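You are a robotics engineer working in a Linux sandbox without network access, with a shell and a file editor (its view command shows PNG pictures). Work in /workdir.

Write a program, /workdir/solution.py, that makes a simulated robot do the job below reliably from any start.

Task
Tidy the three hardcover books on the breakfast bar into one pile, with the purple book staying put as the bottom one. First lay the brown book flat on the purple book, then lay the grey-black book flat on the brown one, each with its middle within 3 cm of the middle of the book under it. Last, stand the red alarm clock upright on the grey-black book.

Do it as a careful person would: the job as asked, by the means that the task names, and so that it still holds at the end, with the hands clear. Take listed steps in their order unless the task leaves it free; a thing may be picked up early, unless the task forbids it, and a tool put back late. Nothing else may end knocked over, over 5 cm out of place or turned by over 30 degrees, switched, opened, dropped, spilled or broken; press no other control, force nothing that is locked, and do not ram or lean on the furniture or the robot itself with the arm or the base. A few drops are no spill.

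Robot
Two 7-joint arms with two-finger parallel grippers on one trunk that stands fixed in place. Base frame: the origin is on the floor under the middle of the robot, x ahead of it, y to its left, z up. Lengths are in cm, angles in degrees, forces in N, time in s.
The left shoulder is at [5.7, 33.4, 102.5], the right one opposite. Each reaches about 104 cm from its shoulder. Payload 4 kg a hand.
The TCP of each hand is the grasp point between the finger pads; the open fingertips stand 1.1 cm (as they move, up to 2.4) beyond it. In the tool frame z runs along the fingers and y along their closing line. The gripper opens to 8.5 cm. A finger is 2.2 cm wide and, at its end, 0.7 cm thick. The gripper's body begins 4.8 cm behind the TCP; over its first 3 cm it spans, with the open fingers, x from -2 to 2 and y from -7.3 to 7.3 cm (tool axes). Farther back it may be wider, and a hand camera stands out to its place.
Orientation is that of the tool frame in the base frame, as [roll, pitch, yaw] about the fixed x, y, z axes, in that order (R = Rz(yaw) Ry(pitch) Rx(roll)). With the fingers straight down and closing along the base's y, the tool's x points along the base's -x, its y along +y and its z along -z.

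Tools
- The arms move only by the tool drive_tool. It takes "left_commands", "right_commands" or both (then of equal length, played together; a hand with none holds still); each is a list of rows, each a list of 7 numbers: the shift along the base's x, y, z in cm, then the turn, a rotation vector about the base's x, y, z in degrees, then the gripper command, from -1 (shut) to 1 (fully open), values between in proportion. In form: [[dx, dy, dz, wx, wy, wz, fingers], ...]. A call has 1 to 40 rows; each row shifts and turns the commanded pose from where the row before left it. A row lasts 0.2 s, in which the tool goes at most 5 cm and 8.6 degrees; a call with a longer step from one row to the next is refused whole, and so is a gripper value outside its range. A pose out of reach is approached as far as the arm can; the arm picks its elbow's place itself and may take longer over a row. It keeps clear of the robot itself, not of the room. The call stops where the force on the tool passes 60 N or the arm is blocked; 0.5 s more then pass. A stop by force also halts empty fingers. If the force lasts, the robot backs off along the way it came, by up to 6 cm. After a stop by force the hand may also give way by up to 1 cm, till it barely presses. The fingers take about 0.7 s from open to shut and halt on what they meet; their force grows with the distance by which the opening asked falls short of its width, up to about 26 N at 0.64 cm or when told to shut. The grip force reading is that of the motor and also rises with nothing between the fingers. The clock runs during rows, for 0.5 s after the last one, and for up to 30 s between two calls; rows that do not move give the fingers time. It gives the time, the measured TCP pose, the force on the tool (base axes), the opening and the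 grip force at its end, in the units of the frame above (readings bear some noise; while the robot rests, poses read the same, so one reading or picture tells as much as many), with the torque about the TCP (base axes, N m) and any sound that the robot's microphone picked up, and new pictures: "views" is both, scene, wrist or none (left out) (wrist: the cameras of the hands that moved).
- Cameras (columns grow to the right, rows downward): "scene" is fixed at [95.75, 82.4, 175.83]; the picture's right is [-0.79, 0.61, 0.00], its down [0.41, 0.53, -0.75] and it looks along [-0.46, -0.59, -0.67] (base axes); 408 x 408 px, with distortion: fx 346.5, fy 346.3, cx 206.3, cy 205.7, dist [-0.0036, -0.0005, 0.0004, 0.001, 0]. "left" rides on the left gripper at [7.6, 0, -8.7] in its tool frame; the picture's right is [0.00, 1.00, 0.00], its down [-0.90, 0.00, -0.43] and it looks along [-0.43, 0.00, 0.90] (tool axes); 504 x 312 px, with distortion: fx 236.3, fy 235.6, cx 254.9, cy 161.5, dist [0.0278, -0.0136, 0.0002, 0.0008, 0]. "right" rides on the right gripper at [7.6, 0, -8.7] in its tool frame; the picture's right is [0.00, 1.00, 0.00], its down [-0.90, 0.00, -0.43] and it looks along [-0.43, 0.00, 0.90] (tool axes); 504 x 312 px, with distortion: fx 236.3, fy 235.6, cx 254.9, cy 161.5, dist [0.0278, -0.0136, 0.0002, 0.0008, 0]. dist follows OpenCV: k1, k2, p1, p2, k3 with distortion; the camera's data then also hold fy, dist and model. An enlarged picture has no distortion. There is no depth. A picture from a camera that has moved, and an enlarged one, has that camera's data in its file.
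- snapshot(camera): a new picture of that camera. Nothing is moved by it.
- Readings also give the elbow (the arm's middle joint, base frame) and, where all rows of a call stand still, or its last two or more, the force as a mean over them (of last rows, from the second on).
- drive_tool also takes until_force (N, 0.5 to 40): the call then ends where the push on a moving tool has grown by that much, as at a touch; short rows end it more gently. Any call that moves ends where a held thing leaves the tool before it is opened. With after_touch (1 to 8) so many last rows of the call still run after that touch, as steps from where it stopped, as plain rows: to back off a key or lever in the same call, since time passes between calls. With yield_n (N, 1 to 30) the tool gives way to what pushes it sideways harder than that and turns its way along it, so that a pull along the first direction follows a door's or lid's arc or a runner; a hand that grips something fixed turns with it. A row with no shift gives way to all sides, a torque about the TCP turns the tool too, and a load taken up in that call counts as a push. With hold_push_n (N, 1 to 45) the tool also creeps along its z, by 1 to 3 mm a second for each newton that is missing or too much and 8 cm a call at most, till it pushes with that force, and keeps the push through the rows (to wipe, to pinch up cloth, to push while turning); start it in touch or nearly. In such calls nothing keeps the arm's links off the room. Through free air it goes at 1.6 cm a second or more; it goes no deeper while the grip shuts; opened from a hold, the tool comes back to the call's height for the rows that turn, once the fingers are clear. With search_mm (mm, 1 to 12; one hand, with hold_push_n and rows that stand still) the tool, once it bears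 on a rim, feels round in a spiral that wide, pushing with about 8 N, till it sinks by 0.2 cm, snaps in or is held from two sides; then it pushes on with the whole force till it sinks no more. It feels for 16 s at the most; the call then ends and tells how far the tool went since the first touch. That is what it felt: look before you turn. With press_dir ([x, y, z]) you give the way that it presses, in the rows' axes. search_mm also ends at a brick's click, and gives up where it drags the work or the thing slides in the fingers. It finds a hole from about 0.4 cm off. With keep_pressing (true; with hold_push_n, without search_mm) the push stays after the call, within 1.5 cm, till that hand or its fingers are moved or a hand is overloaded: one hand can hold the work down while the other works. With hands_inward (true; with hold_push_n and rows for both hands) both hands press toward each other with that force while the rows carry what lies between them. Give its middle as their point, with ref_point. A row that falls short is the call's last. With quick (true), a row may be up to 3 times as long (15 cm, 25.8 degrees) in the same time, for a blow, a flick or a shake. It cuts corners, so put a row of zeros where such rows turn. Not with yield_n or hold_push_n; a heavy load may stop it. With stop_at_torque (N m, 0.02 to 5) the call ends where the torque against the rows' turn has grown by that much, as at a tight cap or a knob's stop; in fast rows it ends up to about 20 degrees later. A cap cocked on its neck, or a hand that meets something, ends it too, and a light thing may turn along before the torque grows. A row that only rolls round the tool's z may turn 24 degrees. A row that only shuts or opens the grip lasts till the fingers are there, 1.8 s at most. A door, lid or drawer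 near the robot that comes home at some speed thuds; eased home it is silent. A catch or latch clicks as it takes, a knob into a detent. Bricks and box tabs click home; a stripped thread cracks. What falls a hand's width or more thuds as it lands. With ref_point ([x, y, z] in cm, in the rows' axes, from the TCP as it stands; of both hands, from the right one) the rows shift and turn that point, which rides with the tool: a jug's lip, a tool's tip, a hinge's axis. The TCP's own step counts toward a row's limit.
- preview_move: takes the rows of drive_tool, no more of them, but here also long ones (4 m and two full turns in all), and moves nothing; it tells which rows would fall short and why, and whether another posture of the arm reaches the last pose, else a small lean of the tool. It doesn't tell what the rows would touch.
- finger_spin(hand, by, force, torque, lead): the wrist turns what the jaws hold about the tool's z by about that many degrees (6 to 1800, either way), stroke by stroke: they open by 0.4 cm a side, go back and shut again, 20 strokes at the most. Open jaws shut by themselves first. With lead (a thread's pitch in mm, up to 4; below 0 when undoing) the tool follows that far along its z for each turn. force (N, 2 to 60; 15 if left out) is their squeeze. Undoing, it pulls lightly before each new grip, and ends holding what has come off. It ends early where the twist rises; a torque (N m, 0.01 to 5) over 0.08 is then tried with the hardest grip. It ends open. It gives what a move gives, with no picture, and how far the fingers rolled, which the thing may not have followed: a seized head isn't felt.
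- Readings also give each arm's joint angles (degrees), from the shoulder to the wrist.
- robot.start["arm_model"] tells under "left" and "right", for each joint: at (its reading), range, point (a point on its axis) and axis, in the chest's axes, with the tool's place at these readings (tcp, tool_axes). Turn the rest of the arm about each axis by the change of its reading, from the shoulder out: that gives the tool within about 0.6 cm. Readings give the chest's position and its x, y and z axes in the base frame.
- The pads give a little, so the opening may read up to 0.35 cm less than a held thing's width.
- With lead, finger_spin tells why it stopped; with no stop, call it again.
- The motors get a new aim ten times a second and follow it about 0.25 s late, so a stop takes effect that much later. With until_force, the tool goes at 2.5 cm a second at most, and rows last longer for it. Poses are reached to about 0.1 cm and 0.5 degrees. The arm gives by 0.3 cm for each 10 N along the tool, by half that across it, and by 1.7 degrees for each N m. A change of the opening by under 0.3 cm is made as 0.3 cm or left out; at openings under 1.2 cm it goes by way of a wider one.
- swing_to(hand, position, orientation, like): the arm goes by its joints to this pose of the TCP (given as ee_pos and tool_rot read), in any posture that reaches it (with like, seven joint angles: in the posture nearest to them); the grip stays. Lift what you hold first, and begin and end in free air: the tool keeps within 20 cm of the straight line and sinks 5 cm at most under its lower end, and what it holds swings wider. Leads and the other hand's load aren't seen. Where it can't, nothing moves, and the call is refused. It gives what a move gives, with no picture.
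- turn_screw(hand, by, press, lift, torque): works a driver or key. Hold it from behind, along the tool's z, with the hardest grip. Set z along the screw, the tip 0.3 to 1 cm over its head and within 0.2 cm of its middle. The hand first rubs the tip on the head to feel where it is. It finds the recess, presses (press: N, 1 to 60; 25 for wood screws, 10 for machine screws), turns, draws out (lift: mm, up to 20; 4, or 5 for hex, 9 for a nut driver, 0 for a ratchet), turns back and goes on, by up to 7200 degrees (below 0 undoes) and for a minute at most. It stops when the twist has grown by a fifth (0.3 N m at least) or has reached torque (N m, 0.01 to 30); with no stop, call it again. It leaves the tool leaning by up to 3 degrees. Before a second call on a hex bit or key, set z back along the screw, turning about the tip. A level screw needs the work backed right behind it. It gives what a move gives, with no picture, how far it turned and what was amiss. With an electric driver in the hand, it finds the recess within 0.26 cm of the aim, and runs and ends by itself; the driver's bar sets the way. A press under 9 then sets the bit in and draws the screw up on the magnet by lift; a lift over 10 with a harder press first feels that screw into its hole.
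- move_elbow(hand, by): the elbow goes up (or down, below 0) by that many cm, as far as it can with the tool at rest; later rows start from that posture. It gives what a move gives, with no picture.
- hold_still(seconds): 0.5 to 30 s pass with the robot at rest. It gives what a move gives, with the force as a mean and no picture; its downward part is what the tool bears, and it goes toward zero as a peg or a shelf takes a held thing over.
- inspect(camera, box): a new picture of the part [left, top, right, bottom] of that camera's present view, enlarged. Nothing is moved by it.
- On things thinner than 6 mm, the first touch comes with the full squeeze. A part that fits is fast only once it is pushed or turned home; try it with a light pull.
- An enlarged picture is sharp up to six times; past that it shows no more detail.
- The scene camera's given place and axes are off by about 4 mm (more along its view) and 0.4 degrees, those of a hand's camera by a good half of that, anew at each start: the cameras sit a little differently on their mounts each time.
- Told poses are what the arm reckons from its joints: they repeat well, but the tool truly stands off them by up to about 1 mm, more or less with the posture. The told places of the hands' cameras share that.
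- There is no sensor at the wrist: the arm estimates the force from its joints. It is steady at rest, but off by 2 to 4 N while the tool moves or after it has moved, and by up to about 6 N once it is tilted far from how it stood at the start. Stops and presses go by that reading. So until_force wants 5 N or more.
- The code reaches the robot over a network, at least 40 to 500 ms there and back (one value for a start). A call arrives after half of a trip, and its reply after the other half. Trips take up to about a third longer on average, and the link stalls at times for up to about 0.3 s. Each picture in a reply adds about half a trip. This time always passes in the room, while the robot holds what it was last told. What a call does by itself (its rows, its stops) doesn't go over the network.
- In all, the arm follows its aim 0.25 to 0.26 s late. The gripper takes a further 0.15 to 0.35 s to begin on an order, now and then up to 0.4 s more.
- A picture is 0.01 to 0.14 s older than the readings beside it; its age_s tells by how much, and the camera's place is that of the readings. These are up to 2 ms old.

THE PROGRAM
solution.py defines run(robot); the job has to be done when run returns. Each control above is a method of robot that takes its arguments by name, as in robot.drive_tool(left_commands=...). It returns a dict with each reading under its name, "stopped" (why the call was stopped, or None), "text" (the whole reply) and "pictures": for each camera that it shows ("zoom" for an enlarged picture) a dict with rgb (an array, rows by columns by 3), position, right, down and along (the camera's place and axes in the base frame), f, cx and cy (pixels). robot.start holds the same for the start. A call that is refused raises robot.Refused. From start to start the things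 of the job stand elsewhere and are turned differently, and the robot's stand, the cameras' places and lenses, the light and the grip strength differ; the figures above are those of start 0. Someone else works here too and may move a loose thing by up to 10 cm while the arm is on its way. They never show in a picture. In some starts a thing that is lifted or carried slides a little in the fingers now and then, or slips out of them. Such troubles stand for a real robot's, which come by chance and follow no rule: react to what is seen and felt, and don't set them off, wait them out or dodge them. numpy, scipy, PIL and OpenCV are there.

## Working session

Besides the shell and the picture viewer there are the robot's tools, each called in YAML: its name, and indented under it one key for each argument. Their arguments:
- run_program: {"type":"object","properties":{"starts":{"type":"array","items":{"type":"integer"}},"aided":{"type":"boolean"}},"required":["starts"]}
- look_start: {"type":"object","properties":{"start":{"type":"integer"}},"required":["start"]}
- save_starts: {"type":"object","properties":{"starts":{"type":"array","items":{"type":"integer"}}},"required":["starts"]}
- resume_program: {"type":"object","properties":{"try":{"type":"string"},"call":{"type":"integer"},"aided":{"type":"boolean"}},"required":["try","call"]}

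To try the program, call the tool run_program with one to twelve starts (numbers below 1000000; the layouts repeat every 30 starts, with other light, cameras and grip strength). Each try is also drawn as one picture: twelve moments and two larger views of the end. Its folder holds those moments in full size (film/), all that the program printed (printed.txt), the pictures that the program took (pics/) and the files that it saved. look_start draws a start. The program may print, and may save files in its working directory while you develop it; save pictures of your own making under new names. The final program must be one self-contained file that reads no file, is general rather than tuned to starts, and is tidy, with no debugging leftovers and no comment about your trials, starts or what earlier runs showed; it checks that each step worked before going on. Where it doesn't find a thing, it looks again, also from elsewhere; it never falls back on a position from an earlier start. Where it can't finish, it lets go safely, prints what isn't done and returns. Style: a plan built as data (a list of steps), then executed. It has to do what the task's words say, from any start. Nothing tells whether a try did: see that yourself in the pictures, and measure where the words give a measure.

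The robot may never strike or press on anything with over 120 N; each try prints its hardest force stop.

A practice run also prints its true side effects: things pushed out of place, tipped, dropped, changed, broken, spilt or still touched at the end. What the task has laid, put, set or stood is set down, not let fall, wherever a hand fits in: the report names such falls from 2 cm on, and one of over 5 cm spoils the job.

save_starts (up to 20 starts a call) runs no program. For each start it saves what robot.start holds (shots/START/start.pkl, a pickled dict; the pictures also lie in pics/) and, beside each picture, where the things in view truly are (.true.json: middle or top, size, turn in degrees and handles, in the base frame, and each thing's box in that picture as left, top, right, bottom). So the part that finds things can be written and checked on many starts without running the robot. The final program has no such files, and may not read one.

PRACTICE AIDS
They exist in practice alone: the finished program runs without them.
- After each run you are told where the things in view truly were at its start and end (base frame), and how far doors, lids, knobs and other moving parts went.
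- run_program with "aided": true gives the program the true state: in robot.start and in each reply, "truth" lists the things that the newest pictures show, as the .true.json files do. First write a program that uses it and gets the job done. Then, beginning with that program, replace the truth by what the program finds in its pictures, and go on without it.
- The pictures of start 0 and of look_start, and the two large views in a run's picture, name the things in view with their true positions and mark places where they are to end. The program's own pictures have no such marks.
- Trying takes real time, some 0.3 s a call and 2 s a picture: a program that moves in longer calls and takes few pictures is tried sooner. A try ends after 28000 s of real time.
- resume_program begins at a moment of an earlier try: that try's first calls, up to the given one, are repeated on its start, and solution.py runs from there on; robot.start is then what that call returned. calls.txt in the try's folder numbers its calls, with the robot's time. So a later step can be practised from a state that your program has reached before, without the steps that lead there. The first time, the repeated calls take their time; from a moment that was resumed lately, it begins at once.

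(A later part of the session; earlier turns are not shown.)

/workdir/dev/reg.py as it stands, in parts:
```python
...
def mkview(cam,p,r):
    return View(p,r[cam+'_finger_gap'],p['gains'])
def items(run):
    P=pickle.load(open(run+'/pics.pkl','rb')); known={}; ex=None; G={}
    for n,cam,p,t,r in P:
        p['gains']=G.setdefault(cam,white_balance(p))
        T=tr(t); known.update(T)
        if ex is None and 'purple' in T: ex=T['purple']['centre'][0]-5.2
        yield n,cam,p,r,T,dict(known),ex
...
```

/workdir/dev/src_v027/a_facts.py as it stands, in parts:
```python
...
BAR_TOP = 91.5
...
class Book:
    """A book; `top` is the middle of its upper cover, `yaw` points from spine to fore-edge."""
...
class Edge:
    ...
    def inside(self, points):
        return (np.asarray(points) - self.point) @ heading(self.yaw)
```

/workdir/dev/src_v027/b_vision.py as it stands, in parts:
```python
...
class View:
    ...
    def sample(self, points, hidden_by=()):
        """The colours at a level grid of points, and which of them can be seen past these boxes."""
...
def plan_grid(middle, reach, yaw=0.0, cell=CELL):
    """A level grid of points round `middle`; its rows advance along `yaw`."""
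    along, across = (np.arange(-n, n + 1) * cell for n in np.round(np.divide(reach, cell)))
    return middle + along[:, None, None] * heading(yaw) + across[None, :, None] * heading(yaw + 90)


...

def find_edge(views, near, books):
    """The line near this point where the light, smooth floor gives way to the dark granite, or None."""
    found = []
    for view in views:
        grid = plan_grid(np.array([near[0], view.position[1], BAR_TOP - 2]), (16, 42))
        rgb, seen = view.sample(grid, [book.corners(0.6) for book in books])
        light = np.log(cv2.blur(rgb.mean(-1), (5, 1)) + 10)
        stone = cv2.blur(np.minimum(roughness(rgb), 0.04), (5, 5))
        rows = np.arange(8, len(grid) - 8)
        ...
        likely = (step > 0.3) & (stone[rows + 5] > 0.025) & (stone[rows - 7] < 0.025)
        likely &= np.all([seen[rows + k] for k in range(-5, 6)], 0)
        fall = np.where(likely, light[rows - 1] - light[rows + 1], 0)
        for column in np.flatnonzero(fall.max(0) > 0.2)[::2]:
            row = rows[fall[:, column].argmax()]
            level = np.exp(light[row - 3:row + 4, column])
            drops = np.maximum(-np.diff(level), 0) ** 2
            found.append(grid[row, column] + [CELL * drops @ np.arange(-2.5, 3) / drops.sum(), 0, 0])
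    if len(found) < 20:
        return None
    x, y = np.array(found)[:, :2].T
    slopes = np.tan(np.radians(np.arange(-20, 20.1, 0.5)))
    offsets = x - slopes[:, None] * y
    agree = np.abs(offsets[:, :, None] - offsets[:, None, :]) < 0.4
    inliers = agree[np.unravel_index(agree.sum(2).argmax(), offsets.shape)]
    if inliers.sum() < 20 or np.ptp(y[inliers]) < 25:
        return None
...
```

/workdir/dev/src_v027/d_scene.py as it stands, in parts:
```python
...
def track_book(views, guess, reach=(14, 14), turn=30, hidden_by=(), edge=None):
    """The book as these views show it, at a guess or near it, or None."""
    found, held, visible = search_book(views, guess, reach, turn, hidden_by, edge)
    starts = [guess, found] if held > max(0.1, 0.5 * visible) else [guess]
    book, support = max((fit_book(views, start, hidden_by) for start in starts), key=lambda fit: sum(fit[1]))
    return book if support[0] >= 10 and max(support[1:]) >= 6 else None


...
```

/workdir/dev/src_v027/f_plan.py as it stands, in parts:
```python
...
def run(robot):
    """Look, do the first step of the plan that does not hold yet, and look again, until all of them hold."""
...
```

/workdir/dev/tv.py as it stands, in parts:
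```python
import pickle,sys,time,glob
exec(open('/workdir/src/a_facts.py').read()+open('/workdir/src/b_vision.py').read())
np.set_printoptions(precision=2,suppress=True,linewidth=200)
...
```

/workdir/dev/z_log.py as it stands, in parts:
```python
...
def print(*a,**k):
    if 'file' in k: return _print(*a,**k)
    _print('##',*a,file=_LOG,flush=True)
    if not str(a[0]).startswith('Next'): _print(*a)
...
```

View /workdir/runs/028_start62/film.png

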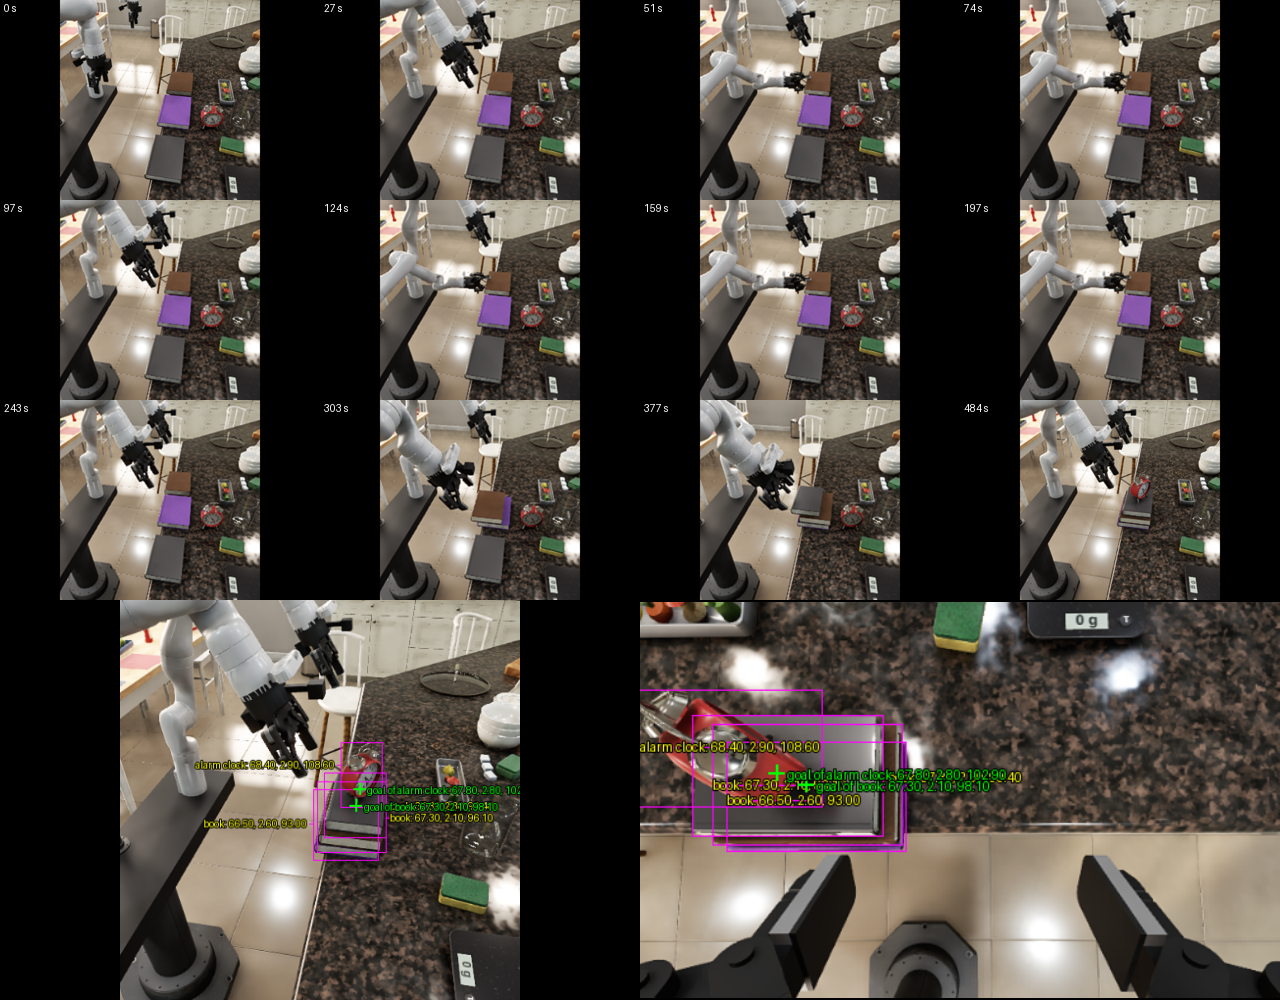

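```bash
cd /workdir; python3 - <<'E'
import re,glob,numpy as np
seen={}
for f in sorted(glob.glob('runs/*/log.txt')):
    st=int(f.split('start')[1].split('/')[0])
    t=open(f).read()
    o={}
    for n in('brown','grey-black','purple'):
        m=re.search(r'book '+n+r' True .*err \[(.*?)\]',t)
        if m:o[n]=[float(x) for x in m.group(1).split()]
    if len(o)==3: seen[st]=o
A=np.array([[o[n][:2] for n in('brown','grey-black','purple')] for o in seen.values()])
print(len(A)); print(A.mean(0)); print(A.std(0))
for s,a in zip(seen,A): print(s,a.ravel())
E
```

```text
44
[[0.19045455 0.03704545]
 [0.18227273 0.10227273]
 [0.19136364 0.09090909]]
[[0.1974261  0.14394727]
 [0.23944883 0.17512156]
 [0.18039843 0.2025162 ]]
1 [ 0.25 -0.03  0.45 -0.18  0.27 -0.15]
0 [ 0.24 -0.11 -0.47  0.2   0.17 -0.19]
10 [-0.08  0.   -0.03  0.06 -0.05  0.16]
11 [0.12 0.18 0.02 0.28 0.04 0.41]
12 [ 0.19  0.08  0.01 -0.01  0.12  0.07]
2 [0.33 0.07 0.21 0.27 0.28 0.36]
3 [ 0.21 -0.03  0.18  0.08  0.27 -0.1 ]
4 [-0.19  0.06 -0.06  0.38 -0.14  0.25]
5 [0.08 0.13 0.11 0.21 0.09 0.29]
6 [ 0.4  -0.    0.16  0.05  0.33 -0.1 ]
7 [-0.02 -0.02  0.05  0.54 -0.02  0.24]
8 [ 0.29 -0.17  0.52  0.12  0.35  0.34]
9 [0.42 0.02 0.63 0.16 0.57 0.12]
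13 [-0.02 -0.09  0.25 -0.02  0.17 -0.07]
14 [ 0.07  0.08 -0.09  0.11  0.01  0.14]
15 [ 0.18 -0.03  0.13  0.15  0.19  0.12]
16 [ 0.3  -0.21  0.41 -0.07  0.41 -0.  ]
17 [0.16 0.24 0.39 0.13 0.22 0.3 ]
18 [0.22 0.21 0.   0.2  0.11 0.3 ]
19 [ 0.36  0.01  0.1  -0.06  0.17 -0.22]
30 [ 0.29  0.21  0.46 -0.11  0.35  0.34]
34 [0.1  0.16 0.45 0.29 0.23 0.22]
35 [-0.02 -0.06 -0.01  0.22 -0.04  0.29]
31 [ 0.3   0.24  0.45 -0.26  0.36  0.  ]
33 [ 0.11  0.13 -0.03  0.2  -0.01  0.25]
37 [-0.16  0.17  0.1   0.14 -0.02  0.15]
38 [ 0.28 -0.15 -0.02  0.33  0.15 -0.15]
39 [0.41 0.04 0.22 0.19 0.4  0.21]
40 [ 0.08 -0.05  0.   -0.07  0.04 -0.11]
41 [ 0.11 -0.01 -0.05  0.09  0.07  0.04]
42 [-0.   -0.2   0.52 -0.05  0.16 -0.04]
43 [ 0.13 -0.04 -0.1   0.32  0.09  0.07]
32 [-0.1  -0.08  0.24  0.36  0.11  0.14]
36 [0.15 0.38 0.08 0.12 0.14 0.24]
44 [0.14 0.43 0.27 0.06 0.18 0.29]
45 [ 0.27 -0.11  0.35 -0.23  0.22 -0.52]
46 [ 0.13 -0.   -0.06  0.1   0.12 -0.14]
47 [0.11 0.06 0.26 0.21 0.14 0.34]
48 [ 0.18 -0.17  0.12  0.25  0.11  0.11]
49 [ 0.79  0.05  0.71 -0.09  0.82  0.11]
60 [ 0.02 -0.06  0.51 -0.06  0.21 -0.03]
61 [ 0.35 -0.02 -0.14 -0.18  0.12 -0.3 ]
62 [ 0.72  0.06  0.42 -0.13  0.58 -0.02]
63 [0.48 0.26 0.3  0.2  0.33 0.24]
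```

```bash
cd /workdir; sed -n 196,312p runs/028_start62/log.txt | cut -c1-200
```

```text
## Next: lay the brown book on the purple book
147 t=245.5 lay_book>move left n=1 p=[59.26, 18.67, 123.95] r=[-179.9, -30.0, 0.1] F=[0.9, -1.5, 0.1] gap=8.52 q=[14, 14, -9, 63, 14, 76, -23] 
148 t=249.9 lay_book>take_book>move right n=14 p=[52.06, 27.85, 93.41] r=[90.0, 0.1, 100.6] F=[-2.0, -0.7, -3.3] gap=5.8 q=[76, 67, 4, 77, 110, 72, -58] 
149 snap left ['lay_book', 'take_book', 'view'] 
      book brown True [66.29 29.45 94.9 ] [1.1 0.  0. ] err [ 0.69 -0.05  0.  ]
150 t=251.4 lay_book>take_book>move right n=1 p=[55.91, 28.4, 93.39] r=[89.9, 0.1, 101.1] F=[-3.9, -0.4, -5.5] gap=5.84 q=[73, 68, 5, 73, 112, 68, -57] 
151 snap left ['lay_book', 'take_book', 'view'] 
      book brown True [66.29 29.44 94.9 ] [1.2 0.  0. ] err [ 0.69 -0.06  0.  ]
152 t=254.6 lay_book>take_book>feel right n=8 p=[58.99, 29.03, 93.51] r=[90.0, 0.1, 101.1] F=[-4.0, -1.2, -3.7] gap=5.8 q=[71, 70, 6, 68, 112, 65, -54] STOP  the force on the tool changed by as much a
153 t=256.3 lay_book>take_book>move right n=1 p=[58.4, 28.88, 93.27] r=[90.0, 0.1, 101.1] F=[-1.6, -0.9, -4.3] gap=5.8 q=[71, 70, 6, 69, 112, 66, -55] 
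154 t=259.3 lay_book>take_book>open_to right n=4 p=[58.45, 28.93, 93.33] r=[90.7, 0.0, 101.1] F=[-2.3, -0.6, -5.5] gap=3.36 q=[71, 69, 6, 69, 112, 65, -55] 
155 t=260.3 lay_book>take_book>move right n=1 p=[58.37, 28.88, 93.38] r=[90.9, 0.0, 101.0] F=[-1.2, 0.0, -10.7] gap=3.36 q=[71, 69, 5, 70, 112, 65, -54] 
156 t=264.0 lay_book>take_book>open_to right n=4 p=[58.36, 28.94, 93.22] r=[89.9, 0.1, 101.1] F=[-1.9, 0.1, -4.1] gap=5.8 q=[71, 70, 6, 69, 112, 66, -55] 
157 snap left ['lay_book', 'take_book', 'view'] 
      book brown True [66.22 29.41 94.9 ] [1.1 0.  0. ] err [ 0.72 -0.09  0.  ]
158 t=266.2 lay_book>take_book>feel right n=3 p=[59.04, 29.07, 93.44] r=[90.0, 0.0, 100.9] F=[-4.5, -1.5, -3.2] gap=5.84 q=[71, 70, 6, 68, 112, 65, -54] STOP  the force on the tool changed by as much 
159 t=267.2 lay_book>take_book>move right n=1 p=[58.61, 28.98, 93.45] r=[89.9, 0.0, 101.0] F=[-1.6, -0.1, -3.6] gap=5.8 q=[71, 70, 6, 69, 112, 66, -55] 
160 t=270.2 lay_book>take_book>open_to right n=4 p=[58.54, 28.96, 93.34] r=[90.8, 0.1, 101.1] F=[-1.9, -0.1, -5.0] gap=3.36 q=[71, 69, 6, 69, 112, 65, -54] 
161 t=271.9 bring_book>carry>move right n=4 p=[58.54, 28.89, 98.28] r=[90.3, 0.0, 101.1] F=[-2.7, -0.4, -12.5] gap=3.36 q=[71, 64, 6, 71, 111, 64, -51] 
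162 snap left ['bring_book', 'aim_book', 'view'] TRUTH brown=[65.5, 29.4, 98.3] yaw135.0 tilt90 z[96.6, 100.0]
      book purple True [67.21  2.43 94.4 ] [-0.3  0.   0. ] err [ 0.71 -0.17 -0.05]
163 t=274.3 bring_book>carry>move right n=1 p=[58.54, 28.93, 98.21] r=[90.3, 0.0, 101.1] F=[-2.8, -0.7, -12.5] gap=3.36 q=[71, 64, 6, 71, 111, 64, -51] 
164 t=276.2 bring_book>carry>move right n=5 p=[58.46, 22.04, 98.25] r=[90.3, 0.0, 101.0] F=[-1.6, 0.6, -12.2] gap=3.36 q=[70, 59, 7, 87, 117, 66, -63] 
165 t=280.0 bring_book>carry>move right n=14 p=[58.0, 2.0, 98.34] r=[90.2, 0.2, 99.9] F=[-1.9, -0.2, -11.5] gap=3.36 q=[62, 50, 11, 122, 134, 78, -90] 
166 t=281.0 bring_book>carry>move right n=1 p=[56.47, 2.12, 98.25] r=[90.1, 0.1, 99.9] F=[-1.8, -0.7, -11.7] gap=3.36 q=[63, 50, 10, 124, 133, 80, -90] 
167 snap left ['bring_book', 'aim_book', 'view'] TRUTH brown=[63.9, 2.3, 98.2] yaw-179.0 tilt90 z[96.4, 100.0]
      book purple True [67.21  2.43 94.4 ] [-0.3  0.   0. ] err [ 0.71 -0.17 -0.05]
168 t=284.2 lay_book>set_down>feel right n=10 p=[56.57, 2.07, 96.75] r=[89.6, 0.1, 99.9] F=[-2.9, -0.9, -8.6] gap=3.36 q=[63, 53, 10, 123, 133, 82, -92] STOP  the force on the tool changed by as much 
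169 t=285.9 lay_book>set_down>feel right n=3 p=[56.41, 2.08, 96.54] r=[89.3, 0.3, 99.8] F=[-4.2, -0.8, -5.2] gap=3.36 q=[63, 54, 9, 123, 132, 83, -92] STOP  the force on the tool changed by as much as
170 t=286.9 lay_book>set_down right n=1 p=[56.56, 2.06, 96.75] r=[89.9, 0.3, 99.8] F=[-2.2, 0.2, -7.4] gap=3.36 q=[63, 53, 9, 123, 133, 82, -92] 
171 t=289.6 lay_book>open_to right n=4 p=[56.85, 2.12, 97.27] r=[89.0, 0.0, 99.8] F=[1.2, 1.2, 0.1] gap=5.4 q=[63, 53, 10, 123, 133, 82, -92] 
172 t=291.7 lay_book>move right n=3 p=[50.61, 1.03, 96.54] r=[89.8, 0.3, 99.8] F=[-3.3, -0.8, -6.0] gap=5.44 q=[68, 53, 6, 130, 126, 88, -95] 
173 t=293.5 stand_back right n=1 p=[50.62, 1.02, 96.63] r=[89.8, 0.3, 99.8] F=[-2.9, -0.9, -6.2] gap=5.44 q=[68, 53, 6, 130, 126, 88, -94] 
174 t=297.2 stand_back right n=14 p=[59.14, -17.55, 123.97] r=[180.0, -30.3, 0.3] F=[-1.0, -1.1, -3.5] gap=5.44 q=[22, 14, -1, 63, 11, 75, -22] 
175 t=298.7 survey>views_from>take_posts left n=1 p=[59.22, 22.46, 123.94] r=[-180.0, -30.0, 0.0] F=[1.5, -1.7, -1.2] gap=8.52 q=[9, 12, -8, 65, 11, 74, -17] 
175 t=298.7 survey>views_from>take_posts right n=1 p=[59.29, -17.58, 123.92] r=[179.8, -29.8, -0.1] F=[-1.4, -1.0, -3.6] gap=8.52 q=[22, 14, -1, 62, 12, 76, -22] 
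176 snap left ['survey', 'views_from', 'view'] TRUTH brown=[63.1, 2.2, 96.1] yaw5.0 tilt90 z[94.4, 97.8]
177 snap right ['survey', 'views_from', 'view'] 
      clock True [84.88 -4.39 91.5 ] [7.49 0.68 1.  ] err (array([0.68, 0.31, 0.1 ]), 2)
      book grey-black True [ 66.45 -27.13  94.7 ] [-0.2  0.   0. ] err [ 0.45 -0.13  0.  ]
      book brown True [63.6   2.12 97.8 ] [0.5 0.  0. ] err [ 0.5  -0.08  0.  ]
      book purple True [67.21  2.43 94.4 ] [-0.3  0.   0. ] err [ 0.71 -0.17 -0.05]
## Next: centre the brown book on the purple book
178 t=303.0 centre_book>slide_book>move right n=3 p=[59.27, -27.51, 123.87] r=[-157.3, -27.8, -11.0] F=[-0.6, -0.6, -2.8] gap=8.52 q=[-4, 10, 3, 71, -22, 71, 3] 
179 t=305.2 centre_book>slide_book>move left n=7 p=[46.63, 2.23, 111.48] r=[-180.0, -40.1, -0.2] F=[0.4, -1.7, -0.8] gap=8.52 q=[40, 10, -19, 96, 44, 58, -77] 
180 t=306.6 centre_book>slide_book>move left n=3 p=[53.22, 2.24, 103.83] r=[-180.0, -39.8, -0.1] F=[1.4, -2.9, -0.1] gap=8.52 q=[38, 20, -14, 99, 51, 46, -81] 
181 t=310.4 centre_book>slide_book>feel left n=15 p=[53.18, 2.2, 96.71] r=[-180.0, -39.9, -0.2] F=[1.4, -1.5, 0.0] gap=8.52 q=[41, 25, -9, 106, 62, 38, -96] 
182 t=313.2 centre_book>slide_book>feel left n=10 p=[58.19, 2.21, 96.8] r=[-180.0, -39.8, -0.2] F=[-1.7, -2.4, 0.2] gap=8.52 q=[37, 28, -10, 99, 59, 37, -88] 
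183 t=314.2 centre_book>slide_book>move left n=1 p=[57.5, 2.27, 96.79] r=[180.0, -39.9, -0.2] F=[1.2, -2.5, -0.5] gap=8.52 q=[38, 28, -9, 100, 60, 36, -89] 
184 t=315.4 centre_book>slide_book>move left n=2 p=[57.45, 2.19, 103.79] r=[179.9, -39.8, -0.2] F=[2.2, -1.7, -1.2] gap=8.52 q=[34, 23, -14, 94, 50, 45, -76] 
185 t=317.6 stand_back left n=7 p=[52.25, 2.27, 112.94] r=[179.9, -39.9, -0.2] F=[2.0, -2.4, -0.8] gap=8.52 q=[36, 14, -17, 88, 42, 58, -68] 
186 t=319.9 survey>views_from>take_posts left n=7 p=[59.31, 22.43, 124.03] r=[179.8, -30.2, -0.1] F=[1.3, -1.8, -0.7] gap=8.52 q=[7, 12, -12, 65, 12, 74, -18] 
186 t=319.9 survey>views_from>take_posts right n=7 p=[59.23, -17.58, 124.05] r=[179.9, -30.1, -0.2] F=[-0.3, 0.0, -2.0] gap=8.52 q=[21, 14, -1, 62, 12, 76, -23] 
187 snap left ['survey', 'views_from', 'view'] TRUTH brown=[67.2, 2.1, 96.1] yaw2.0 tilt90 z[94.4, 97.8]
188 snap right ['survey', 'views_from', 'view'] 
      clock True [84.78 -4.4  91.5 ] [8.38 0.68 1.  ] err (array([0.58, 0.3 , 0.1 ]), 3)
      book grey-black True [ 66.43 -27.15  94.7 ] [-0.2  0.   0. ] err [ 0.43 -0.15  0.  ]
      book brown True [67.85  2.02 97.8 ] [-0.6  0.   0. ] err [ 0.65 -0.08  0.  ]
      book purple True [67.21  2.43 94.4 ] [-0.3  0.   0. ] err [ 0.71 -0.17 -0.05]
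## Next: lay the grey-black book on the brown book
189 t=322.8 lay_book>move right n=1 p=[59.28, -15.12, 124.05] r=[179.9, -30.1, -0.3] F=[-0.5, -1.1, -2.5] gap=8.52 q=[24, 16, -2, 60, 14, 77, -26] 
190 t=326.7 lay_book>take_book>move left n=15 p=[50.8, -26.36, 93.01] r=[-89.7, 0.1, -95.3] F=[2.5, -3.1, -2.2] gap=5.64 q=[74, 69, -4, 74, 108, 81, -54] 
191 snap right ['lay_book', 'take_book', 'view'] 
      book grey-black True [ 66.42 -27.25  94.7 ] [0.2 0.  0. ] err [ 0.42 -0.25  0.  ]
192 t=328.5 lay_book>take_book>move left n=2 p=[54.93, -26.95, 93.1] r=[-90.0, -0.1, -95.1] F=[2.6, -3.0, -2.4] gap=5.64 q=[71, 70, -3, 69, 109, 77, -51] 
193 snap right ['lay_book', 'take_book', 'view'] 
      book grey-black True [ 66.42 -27.33  94.7 ] [0.1 0.  0. ] err [ 0.42 -0.33  0.  ]
194 t=332.4 lay_book>take_book>feel left n=9 p=[58.86, -27.34, 93.15] r=[-90.0, 0.0, -95.1] F=[1.9, -2.1, -1.6] gap=5.64 q=[68, 72, -1, 65, 110, 73, -49] 
195 t=334.6 lay_book>take_book>open_to left n=4 p=[58.85, -27.34, 93.14] r=[-90.1, 0.0, -95.1] F=[2.2, -2.0, -1.6] gap=3.16 q=[68, 72, -1, 65, 110, 73, -49] 
196 t=336.0 lay_book>take_book>move left n=3 p=[56.92, -27.31, 93.26] r=[-90.5, -0.1, -95.1] F=[3.5, -1.6, -2.5] gap=3.16 q=[70, 70, -2, 67, 109, 74, -49] 
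197 t=338.2 lay_book>take_book>open_to left n=4 p=[56.95, -27.31, 93.35] r=[-89.9, 0.1, -95.1] F=[2.5, -1.8, -1.3] gap=5.64 q=[70, 71, -2, 67, 110, 75, -50] 
198 snap right ['lay_book', 'take_book', 'view'] TRUTH grey-black=[64.0, -27.0, 93.1] yaw0.0 tilt90 z[91.5, 94.7]
      book grey-black True [ 64.44 -27.16  94.7 ] [0.1 0.  0. ] err [ 0.44 -0.16  0.  ]
199 t=340.6 lay_book>take_book>feel left n=4 p=[58.83, -27.22, 93.2] r=[-89.9, 0.1, -95.0] F=[2.2, -3.0, -1.2] gap=5.64 q=[68, 71, -1, 65, 110, 73, -49] 
200 t=342.8 lay_book>take_book>open_to left n=4 p=[58.79, -27.27, 93.14] r=[-89.9, 0.1, -95.1] F=[2.2, -3.4, -1.1] gap=3.16 q=[68, 72, -1, 65, 110, 73, -49] 
201 t=344.8 bring_book>carry>move left n=6 p=[58.82, -27.28, 101.46] r=[-90.1, -0.2, -95.1] F=[2.7, -2.1, -8.1] gap=3.16 q=[68, 63, -3, 67, 109, 72, -42] 
202 snap right ['bring_book', 'aim_book', 'view'] TRUTH grey-black=[64.1, -27.0, 101.4] yaw-173.0 tilt90 z[99.7, 103.0]
      book brown True [67.74  2.38 97.8 ] [-0.4  0.   0. ] err [0.54 0.28 0.  ]
203 t=346.4 bring_book>carry>move left n=1 p=[58.33, -27.27, 101.47] r=[-90.1, -0.2, -95.1] F=[2.4, -1.7, -7.4] gap=3.16 q=[68, 63, -3, 67, 109, 72, -43] 
204 t=349.5 bring_book>carry>move left n=8 p=[58.57, -15.39, 101.34] r=[-90.0, -0.2, -95.1] F=[2.0, -3.1, -8.2] gap=3.16 q=[64, 53, 0, 94, 117, 74, -61] 
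205 t=352.9 bring_book>carry>move left n=13 p=[58.96, 2.54, 101.41] r=[-90.0, -0.2, -95.0] F=[1.9, -4.1, -7.8] gap=3.16 q=[54, 45, 3, 124, 133, 81, -84] 
206 t=354.1 bring_book>carry>move left n=2 p=[57.48, 2.51, 101.37] r=[-90.1, -0.1, -95.5] F=[2.1, -3.6, -6.6] gap=3.16 q=[55, 44, 2, 126, 132, 83, -84] 
207 snap right ['bring_book', 'aim_book', 'view'] TRUTH grey-black=[62.8, 2.7, 101.3] yaw-179.0 tilt90 z[99.6, 103.0]
      book brown True [67.74  2.38 97.8 ] [-0.4  0.   0. ] err [0.54 0.28 0.  ]
208 t=357.2 lay_book>set_down>feel left n=10 p=[57.36, 2.54, 100.02] r=[-89.5, 0.0, -95.5] F=[2.6, -3.3, -3.9] gap=3.16 q=[55, 47, 2, 126, 132, 85, -86] STOP  the force on the tool changed by as much 
209 t=358.8 lay_book>set_down>feel left n=3 p=[57.35, 2.55, 100.01] r=[-89.8, -0.2, -95.5] F=[2.8, -3.6, -3.8] gap=3.16 q=[54, 47, 2, 126, 132, 85, -86] STOP  the force on the tool changed by as much 
210 t=359.8 lay_book>set_down left n=1 p=[57.37, 2.55, 100.02] r=[-89.9, -0.2, -95.5] F=[0.8, -3.5, -3.5] gap=3.16 q=[54, 47, 2, 126, 132, 85, -86] 
211 t=362.0 lay_book>open_to left n=4 p=[57.46, 2.57, 100.02] r=[-89.9, -0.2, -95.5] F=[2.8, -2.8, -0.5] gap=5.24 q=[54, 47, 2, 126, 132, 85, -86] 
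212 t=363.4 lay_book>move left n=3 p=[51.48, 3.14, 99.99] r=[-89.9, -0.2, -95.6] F=[3.2, -3.3, -1.8] gap=5.24 q=[60, 47, -2, 133, 124, 91, -89] 
213 t=364.4 stand_back left n=1 p=[51.53, 3.13, 99.97] r=[-89.9, -0.2, -95.5] F=[3.3, -3.2, -1.5] gap=5.24 q=[60, 47, -2, 133, 124, 91, -89] 
214 t=368.2 stand_back left n=14 p=[59.3, 22.3, 124.01] r=[-179.9, -30.2, 0.0] F=[2.2, -2.9, -0.1] gap=5.24 q=[11, 12, -6, 65, 10, 74, -17] 
215 t=369.7 survey>views_from>take_posts left n=1 p=[59.3, 22.35, 123.95] r=[-179.8, -30.2, 0.0] F=[1.6, -2.8, -0.2] gap=8.52 q=[11, 12, -6, 65, 10, 74, -17] 
215 t=369.7 survey>views_from>take_posts right n=1 p=[59.22, -17.61, 124.03] r=[179.9, -30.0, -0.1] F=[0.2, 0.0, -3.4] gap=8.52 q=[21, 14, -2, 62, 12, 76, -22] 
216 snap left ['survey', 'views_from', 'view'] TRUTH grey-black=[62.5, 2.8, 99.4] yaw-1.0 tilt90 z[97.8, 101.0]
217 snap right ['survey', 'views_from', 'view'] 
      clock True [84.87 -4.48 91.5 ] [7.62 0.68 1.  ] err (array([0.67, 0.22, 0.1 ]), 3)
      book grey-black True [ 63.02   2.7  101.  ] [-1.  0.  0.] err [ 0.52 -0.1   0.  ]
      book brown True [67.74  2.38 97.8 ] [-0.4  0.   0. ] err [0.44 0.28 0.  ]
      book purple True [67.21  2.43 94.4 ] [-0.3  0.   0. ] err [ 0.71 -0.17 -0.05]
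## Next: centre the grey-black book on the brown book
218 t=373.2 centre_book>slide_book>move right n=3 p=[59.23, -27.6, 123.96] r=[-157.0, -28.0, -11.4] F=[-1.4, -0.2, -3.4] gap=8.52 q=[-4, 9, 2, 71, -22, 71, 3] 
219 t=375.4 centre_book>slide_book>move left n=7 p=[46.82, 2.78, 114.61] r=[-180.0, -39.9, -0.2] F=[2.8, -1.6, 0.0] gap=8.52 q=[40, 9, -17, 92, 41, 62, -71] 
220 t=376.8 centre_book>slide_book>move left n=3 p=[53.38, 2.73, 107.03] r=[179.9, -39.8, -0.2] F=[1.1, -2.4, 0.3] gap=8.52 q=[37, 17, -14, 96, 46, 49, -75] 
221 t=380.6 centre_book>slide_book>feel left n=15 p=[53.32, 2.78, 99.84] r=[179.9, -39.7, -0.3] F=[2.2, -1.8, 0.9] gap=8.52 q=[40, 22, -10, 104, 56, 40, -88] 
222 t=384.0 centre_book>slide_book>feel left n=13 p=[59.4, 2.71, 99.97] r=[179.9, -39.8, -0.2] F=[0.6, -2.7, 0.4] gap=8.52 q=[35, 26, -10, 96, 53, 39, -79] 
223 t=385.0 centre_book>slide_book>move left n=1 p=[58.76, 2.79, 99.89] r=[180.0, -39.8, -0.3] F=[2.4, -2.6, -0.2] gap=8.52 q=[36, 26, -9, 97, 53, 38, -80] 
224 t=386.2 centre_book>slide_book>move left n=2 p=[58.71, 2.74, 107.0] r=[179.9, -39.9, -0.4] F=[1.8, -2.1, -1.4] gap=8.52 q=[33, 22, -13, 89, 45, 47, -68] 
225 t=388.2 stand_back left n=6 p=[53.6, 2.78, 116.1] r=[179.9, -39.9, -0.4] F=[1.1, -1.4, -0.1] gap=8.52 q=[35, 14, -16, 83, 39, 61, -62] 
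226 t=391.0 survey>views_from>take_posts left n=6 p=[59.21, 22.39, 124.05] r=[-180.0, -30.2, 0.2] F=[0.4, -1.7, 0.2] gap=8.52 q=[8, 12, -11, 65, 12, 74, -18] 
226 t=391.0 survey>views_from>take_posts right n=6 p=[59.28, -17.64, 124.06] r=[-179.9, -30.1, 0.2] F=[-1.6, 0.1, -2.3] gap=8.52 q=[20, 14, -2, 62, 12, 76, -22] 
227 snap left ['survey', 'views_from', 'view'] TRUTH grey-black=[67.8, 2.8, 99.4] yaw-3.0 tilt90 z[97.8, 101.0]
228 snap right ['survey', 'views_from', 'view'] 
      clock True [84.76 -4.41 91.5 ] [7.84 0.68 1.  ] err (array([0.56, 0.29, 0.1 ]), 3)
      book grey-black True [ 68.35   2.75 101.  ] [-0.4  0.   0. ] err [ 0.55 -0.05  0.  ]
      book brown True [67.74  2.38 97.8 ] [-0.4  0.   0. ] err [0.44 0.28 0.  ]
      book purple True [67.21  2.43 94.4 ] [-0.3  0.   0. ] err [ 0.71 -0.17 -0.05]
## Next: turn the alarm clock's handle toward a hand
```

```bash
cd /workdir; cat dev/head.py dev/ev.py | head -80; cat dev/reg2.py | head -60; nproc
```

```text
class B:
    def __init__(s,robot):
        s.robot=robot; s.r=robot.start; s.g={h:(1. if s.r[h+'_finger_gap']>8 else -1.) for h in('left','right')}
        s.truth=s.r.get('truth')
    def pose(s,h): return np.array(s.r[h+'_ee_pos'],float), Rot.from_euler('xyz',s.r[h+'_tool_rot'],degrees=True).as_matrix()
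    def show(s,h,tag=''):
        r=s.r
        print(tag,h,'t',r['time'],r[h+'_ee_pos'],r[h+'_tool_rot'],'F',r[h+'_ft_force'],'T',r[h+'_torque'],'gap',r[h+'_finger_gap'],r[h+'_finger_force'],'q',r[h+'_joint angles'],'stop',r['stopped'])
        for l in r['text'].split('\n'):
            if not l.startswith(('left_','right_','chest','time')) and 'joints allow' not in l: print('     >>',l)
    def move(s,h,p=None,R=None,g=None,d=None,step=4.5,ang=8,tag='',**k):
        p0,R0=s.pose(h)
        if d is not None:p=p0+np.array(d)
        p=p0 if p is None else np.array(p,float); R=R0 if R is None else R
        if g is not None:s.g[h]=g
        w=Rot.from_matrix(R@R0.T).as_rotvec(degrees=True); d=p-p0
        n=int(max(1,np.ceil(np.linalg.norm(d)/step),np.ceil(np.linalg.norm(w)/ang)))
        s.r=s.robot.drive_tool(**{h+'_commands':[[*map(float,d/n),*map(float,w/n),s.g[h]]]*n},**k)
        s.show(h,tag); 
        if k.get('views'): print('    truth',[(t['centre'],t.get('yaw'),t.get('tilt'),t['foot_top_z']) for t in s.r.get('truth',[]) if t['name'] in('book','alarm clock')])
    def swing(s,h,p,R,like=None):
        k={} if like is None else {'like':[float(x) for x in like]}
        s.r=s.robot.swing_to(hand=h,position=[float(x) for x in p],orientation=[float(x) for x in Rot.from_matrix(R).as_euler('xyz',degrees=True)],**k)
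        s.show(h,'swing')
    def look(s):
        r=s.robot.snapshot(camera='scene'); out={}
        for t in r['truth']:
            if t['name']=='alarm clock': out['clock']=t
            if t['name']=='book': out[{220:'brown',228:'purple',200:'grey'}[round(max(t['size'])*10)]]=t
        print('   look',{k:(t['centre'],t.get('tilt'),t['foot_top_z']) for k,t in out.items()})
        return {k:np.array(t['centre']) for k,t in out.items()}
    def unroll(s,h):
        a=Arm(s.robot.start,h); q=s.r[h+'_joint angles']; t,T,P,A=a.fk(q)
        w=-np.sign(q[6])*A[6]*180
        s.r=s.robot.drive_tool(**{h+'_commands':[[0,0,0,*map(float,w/22),1]]*22}); s.show(h,'unroll')
    def aim(s,h,target,az,el,dist,roll=0,**k):
        # camera looks at target from dist
        R=tool(az,el,roll); c=np.array(target)-dist*(R@[-.43+.25,0,.9+.12]); s.move(h,c-R@[7.6,0,-8.7],R,**k)
import sys
sys.argv,args=sys.argv[:1],sys.argv[1:]
exec(open('/workdir/dev/reg.py').read().split("if __name__")[0])
tiles=[]
for a in args:
    run,n0,k=a.split(':'); k={'g':'grey-black','b':'brown','p':'purple'}[k]
    for n,cam,p,r,T,known,ex in items('/workdir/runs/'+run.replace('_','_start')):
        if n!=int(n0): continue
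        v=mkview(cam,p,r); edge=Edge(np.array([ex,0,BAR_TOP]),0.0)
        b=Book(k,np.array(known[k]['centre'])+[0,0,BOOK_SIZE[k][2]/2])
        g=plan_grid(b.top,(16,20))[::-1,::-1]; rgb,seen=v.sample(g)
        ev=(cover_evidence(k,rgb)&seen)
        big=cv2.resize(v.sample(plan_grid(b.top,(16,20),cell=0.4/3)[::-1,::-1])[0],(303,243)).astype(np.uint8)
        s,held,vis=search_book([v],b,(14,14),30,edge=edge)
        f,sup=fit_book([v],s); f0,sup0=fit_book([v],b)
        print(a,'search',(s.top-b.top)[:2],s.yaw,round(held,2),round(vis,2),'fit',(f.top-b.top)[:2],np.round(sup,2),'from truth',(f0.top-b.top)[:2],np.round(sup0,2))
        rays,sides=cover_border(v,f0)[:2]
        for q in v.position+rays: cv2.circle(big,(int(151-(q[1]-b.top[1])*7.5),int(121-(q[0]-b.top[0])*7.5)),1,(0,255,0),-1)
        cv2.putText(big,a,(3,12),0,0.45,(255,255,0),1)
        tiles.append(np.vstack([big,cv2.resize(np.dstack([ev*255,ev*255,np.maximum(ev*255,~seen*120)]).astype(np.uint8),(303,243),interpolation=0)]))
c=min(5,len(tiles))
while len(tiles)%c: tiles.append(tiles[0]*0)
cv2.imwrite('/tmp/m.png',np.vstack([np.hstack(tiles[i:i+c]) for i in range(0,len(tiles),c)])[:,:,::-1])
"""Replay the surveys of saved runs (pairs of lookout views) through Scene, against the truth."""
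import sys
exec(open('/workdir/dev/reg.py').read().split("if __name__")[0])
def one(run):
    L=list(items(run)); out=[]; sc=Scene(None)
    for a,b in zip(L,L[1:]):
        if not(a[1]=='left' and b[1]=='right' and b[0]==a[0]+1) or b[6] is None: continue
        known=b[5]; V=[mkview(x[1],x[2],x[3]) for x in (a,b)]
        if len(known)<4 or abs(V[0].axes[2,2])<0.995: continue
        sc.edge=Edge(np.array([b[6],0,BAR_TOP]),0.0)
        for k in PILE:
            t=np.array(known[k]['centre'])+[0,0,BOOK_SIZE[k][2]/2]
            if k in sc.books and np.linalg.norm(sc.books[k].top-t)>12: sc.books[k]=Book(k,t+[1,-1,0])
        ct=np.array(known['clock']['centre'])-7.6*UP
        if sc.clock and np.linalg.norm(sc.clock.foot-ct)>9 and known['clock']['tilt']<20: sc.clock=replace(sc.clock,foot=ct+[1,1,0])
        if 'purple' not in sc.books: sc.update_book(V,'purple',True)
        t0=time.process_time()
        ok=sc.update_clock(V); c=sc.clock
        e=np.linalg.norm((c.foot-ct)[:2]) if ok else np.nan
        out.append((run[-12:],a[0],'clock',e if known['clock']['tilt']<20 else 0,ok and (round(c.match,2),c.upright),known['clock']['tilt']))
        for k in reversed(PILE):
            ok=sc.update_book(V,k,True)
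            e=np.linalg.norm(sc.books[k].at([0,0,-BOOK_SIZE[k][2]/2])-known[k]['centre']) if ok else np.nan
            out.append((run[-12:],a[0],k,e,sc.is_covered(k),round(time.process_time()-t0,1)))
    return out
if __name__=='__main__':
    runs=[r for a in sys.argv[1:] for r in sorted(glob.glob('/workdir/runs/'+a))]
    with Pool() as pool: R=sum(pool.map(one,runs,1),[])
    for k in PILE+('clock',):
        E=np.array([r[3] for r in R if r[2]==k]); print(k,len(E),'unseen',np.isnan(E).sum(),'wrong',(E>1.0).sum(),'median',np.nanmedian(E).round(2))
    print('upright match',np.percentile([r[4][0] for r in R if r[2]=='clock' and r[4] and r[5]<20],[0,5,50,100]), 'time',np.percentile([r[5] for r in R if r[2]=='purple'],[50,100]))
    for r in [r for r in R if not r[3]<1.0 or r[2]=='clock' and (r[5]>20 or not r[4][1])][:40]: print(*r)
2
```

```bash
cd /workdir; sed -n 1,40p dev/reg.py; cat > dev/edge.py <<'E'
import sys
exec(open('/workdir/dev/reg.py').read().split("if __name__")[0])
def one(run):
    L=list(items(run))[:4]
    if len(L)<4: return None
    known=L[3][5]
    if 'purple' not in known: return None
    V=[mkview(x[1],x[2],x[3]) for x in L[2:4]]
    t=np.array(known['purple']['centre'])+[0,0,1.45]
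    p=track_book(V,Book('purple',t)); 
    if p is None: return None
    out=[]
    for vs in (V,V[:1],V[1:]):
        e=find_edge(vs,p.top-[12,0,0],[p])
        out+= [np.nan]*3 if e is None else [-e.inside(np.array([t[0],t[1]+dy,0])) for dy in (27,0,-29)]
    return run[-12:],p.top[0]-t[0],out
if __name__=='__main__':
    runs=[r for a in sys.argv[1:] for r in sorted(glob.glob('/workdir/runs/'+a))]
    with Pool() as pool: R=[r for r in pool.map(one,runs,1) if r]
    np.set_printoptions(precision=2,suppress=True,linewidth=200)
    for r in R: print(r[0],round(r[1],2),np.array(r[2]))
    print(np.nanmean([r[2] for r in R],0),np.nanstd([r[2] for r in R],0))
E
python3 dev/edge.py '027*' '028*' '023*'
```

```text
"""Regression of local book tracking on saved pictures: from the true place and from wrong guesses."""
import pickle,sys,glob,time
from multiprocessing import Pool
exec(''.join(open(f'/workdir/src/{f}.py').read() for f in ('a_facts','b_vision','c_motion','d_scene')))
np.set_printoptions(precision=2,suppress=True,linewidth=200)
NM={220:'brown',228:'purple',200:'grey-black'}
def tr(T):
    o={}
    for t in T or []:
        if t['name']=='book':o[NM[round(max(t['size'])*10)]]=t
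        if t['name']=='alarm clock':o['clock']=t
    return o
def pose(r,h): return Pose(np.array(r[h+'_ee_pos']),Rotation.from_euler('xyz',r[h+'_tool_rot'],degrees=True).as_matrix())
def mkview(cam,p,r):
    return View(p,r[cam+'_finger_gap'],p['gains'])
def items(run):
    P=pickle.load(open(run+'/pics.pkl','rb')); known={}; ex=None; G={}
    for n,cam,p,t,r in P:
        p['gains']=G.setdefault(cam,white_balance(p))
        T=tr(t); known.update(T)
        if ex is None and 'purple' in T: ex=T['purple']['centre'][0]-5.2
        yield n,cam,p,r,T,dict(known),ex
def one(run):
    out=[]; seen=set()
    for n,cam,p,r,T,known,ex in items(run):
        if abs(p['along'][2])<0.6 or ex is None: continue
        v=mkview(cam,p,r); edge=Edge(np.array([ex,0,BAR_TOP]),0.0)
        B={k:Book(k,np.array(t['centre'])+[0,0,BOOK_SIZE[k][2]/2]) for k,t in known.items() if k!='clock'}
        for k in T:
            if k=='clock' or abs(T[k]['tilt']-90)>6: continue
            if any(o!=k and B[o].top[2]>B[k].top[2]+1 and over(B[o].top,B[k]) for o in B): continue
            px=v.project(B[k].top)
            if not(-40<px[0]<544 and -20<px[1]<312): continue
            key=(k,cam,tuple(np.round(B[k].top)),tuple(np.round(v.position/2)),tuple(np.round(pose(r,OTHER[cam]).point/4)))
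            if key in seen: continue
            seen.add(key)
            hid=[B[o].corners(0.3) for o in B if PILE.index(o)>PILE.index(k)]
            if 'clock' in known: hid.append(Clock(np.array(known['clock']['centre'])-7.6*UP,known['clock']['yaw']).corners())
            errs=[]
            for d in((0.3,-0.3),(-4,0.5),(0,5),(-5,-4)):
/027_start18 0.09 [-5.09 -5.26 -5.44 -5.08 -5.31 -5.57 -5.16 -5.29 -5.44]
/027_start19 0.14 [-5.15 -5.16 -5.16 -5.03 -5.05 -5.07 -5.85 -5.6  -5.33]
/027_start30 0.35 [-5.36 -5.25 -5.13 -4.41 -4.86 -5.34 -5.07 -5.08 -5.08]
/027_start31 0.31 [-5.22 -5.2  -5.18 -5.27 -5.45 -5.63 -5.08 -5.08 -5.09]
/027_start33 -0.03 [-5.35 -5.4  -5.45 -5.37 -5.55 -5.73 -5.46 -5.45 -5.44]
/027_start37 -0.06 [-5.53 -5.39 -5.24 -5.56 -5.51 -5.46 -5.6  -5.42 -5.23]
/027_start38 0.13 [-5.08 -5.16 -5.24 -5.07 -5.21 -5.35 -5.28 -5.28 -5.27]
/027_start39 0.36 [-5.07 -5.11 -5.15 -5.02 -5.02 -5.02 -5.31 -5.26 -5.22]
/027_start40 0.03 [-5.43 -5.41 -5.39 -5.44 -5.49 -5.53 -5.44 -5.41 -5.38]
/027_start41 0.06 [-5.36 -5.36 -5.36 -5.33 -5.3  -5.27 -5.51 -5.46 -5.41]
/027_start42 0.14 [-5.62 -5.35 -5.06   nan   nan   nan -5.31 -5.13 -4.94]
/027_start43 0.09 [-5.28 -5.29 -5.29 -5.26 -5.21 -5.15 -5.37 -5.35 -5.33]
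/028_start32 0.12 [-4.39 -4.65 -4.92 -4.89 -5.76 -6.69 -4.77 -4.88 -4.99]
/028_start36 0.11 [-5.14 -5.19 -5.24 -5.1  -5.18 -5.27 -5.42 -5.36 -5.3 ]
/028_start44 0.18 [-5.3  -5.25 -5.2    nan   nan   nan -5.06 -5.09 -5.12]
/028_start45 0.17 [-4.99 -4.95 -4.9  -5.03 -5.37 -5.74 -5.02 -4.96 -4.89]
/028_start46 0.1 [-5.   -5.14 -5.29 -4.99 -5.25 -5.53 -5.14 -5.22 -5.29]
/028_start47 0.1 [-5.32 -5.32 -5.33 -5.34 -5.38 -5.43 -5.33 -5.32 -5.31]
/028_start48 0.09 [-4.95 -5.1  -5.25 -4.92 -5.17 -5.44 -5.32 -5.31 -5.31]
/028_start49 0.82 [-4.21 -4.43 -4.66 -4.13 -4.45 -4.79 -4.95 -4.89 -4.82]
/028_start60 0.21 [-5.6  -5.33 -5.05 -5.31 -5.44 -5.58 -5.33 -5.14 -4.94]
/028_start61 0.14 [-5.16 -5.32 -5.49 -5.86 -5.44 -5.   -5.38 -5.47 -5.57]
/028_start62 0.56 [-4.09 -4.53 -5.   -3.93 -4.55 -5.22 -5.24 -5.24 -5.24]
/028_start63 0.35 [-5.   -4.98 -4.95 -4.92 -4.87 -4.82 -5.62 -5.37 -5.1 ]
/023_start13 0.14 [-5.29 -5.28 -5.26   nan   nan   nan -5.17 -5.2  -5.22]
/023_start14 -0.07 [-5.32 -5.39 -5.45 -4.44 -5.08 -5.76 -5.45 -5.46 -5.47]
/023_start15 0.14 [-5.23 -5.25 -5.27 -5.2  -5.22 -5.24 -5.41 -5.36 -5.31]
/023_start16 0.39 [-5.   -4.96 -4.91 -4.97 -4.89 -4.81 -5.12 -5.04 -4.95]
/023_start17 0.19 [-5.27 -5.24 -5.21 -4.83 -5.17 -5.55 -5.26 -5.22 -5.18]
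/023_start18 0.1 [-5.11 -5.26 -5.42 -4.31 -5.   -5.75 -5.16 -5.28 -5.41]
/023_start19 0.14 [-5.22 -5.2  -5.17 -4.97 -5.04 -5.11 -5.82 -5.58 -5.32]
s/023_start2 0.25 [-5.03 -5.07 -5.11 -5.03 -5.09 -5.16 -5.1  -5.11 -5.12]
/023_start30 0.34 [-5.27 -5.19 -5.11 -4.51 -4.92 -5.36 -5.13 -5.11 -5.09]
/023_start34 0.2 [-4.65 -4.74 -4.84 -4.91 -5.37 -5.85 -5.01 -4.96 -4.91]
/023_start35 -0.05 [-4.67 -4.96 -5.27 -4.72 -5.22 -5.75 -5.4  -5.39 -5.39]
s/023_start6 0.3 [-5.01 -5.07 -5.14 -4.97 -5.06 -5.14 -5.21 -5.2  -5.19]
[-5.1  -5.14 -5.18 -4.97 -5.18 -5.4  -5.29 -5.25 -5.21] [0.34 0.24 0.19 0.4  0.27 0.37 0.23 0.18 0.18]
```

```bash
cd /workdir; cat > dev/edge2.py <<'E'
import sys
sys.argv,args=sys.argv[:1],sys.argv[1:]
exec(open('/workdir/dev/reg.py').read().split("if __name__")[0])
src=open('/workdir/src/b_vision.py').read()
i=src.index('def find_edge'); j=src.index('    if len(found) < 20')
exec(src[i:j].replace('def find_edge','def edge_points')+'    return np.array(found)\n')
tiles=[]
for a in args:
    L=list(items('/workdir/runs/'+a.replace('_','_start')))[:4]; known=L[3][5]
    t=np.array(known['purple']['centre'])+[0,0,1.45]; p=Book('purple',t); row=[]
    for x in L[2:4]:
        v=mkview(x[1],x[2],x[3]); P=edge_points([v],t-[12,0,0],[p])
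        c=np.array([t[0]-5.5,v.position[1],BAR_TOP-2])
        g=plan_grid(c,(7,42),cell=0.125)[::-1,::-1]; im=np.clip(v.sample(g)[0],0,255).astype(np.uint8).copy()
        im[56,::6]=(0,255,255)
        for q in P: cv2.circle(im,(int(336-(q[1]-c[1])*8),int(56-(q[0]-c[0])*8)),1,(255,0,0),-1)
        cv2.putText(im,a+x[1],(3,12),0,0.45,(255,255,0),1); row.append(im)
    tiles.append(np.hstack(row))
cv2.imwrite('/tmp/m.png',np.vstack(tiles)[:,:,::-1])
E
python3 dev/edge2.py 028_62 028_32 028_49 027_30 023_35 027_42 028_47 027_40
```

```text
(no output)
```

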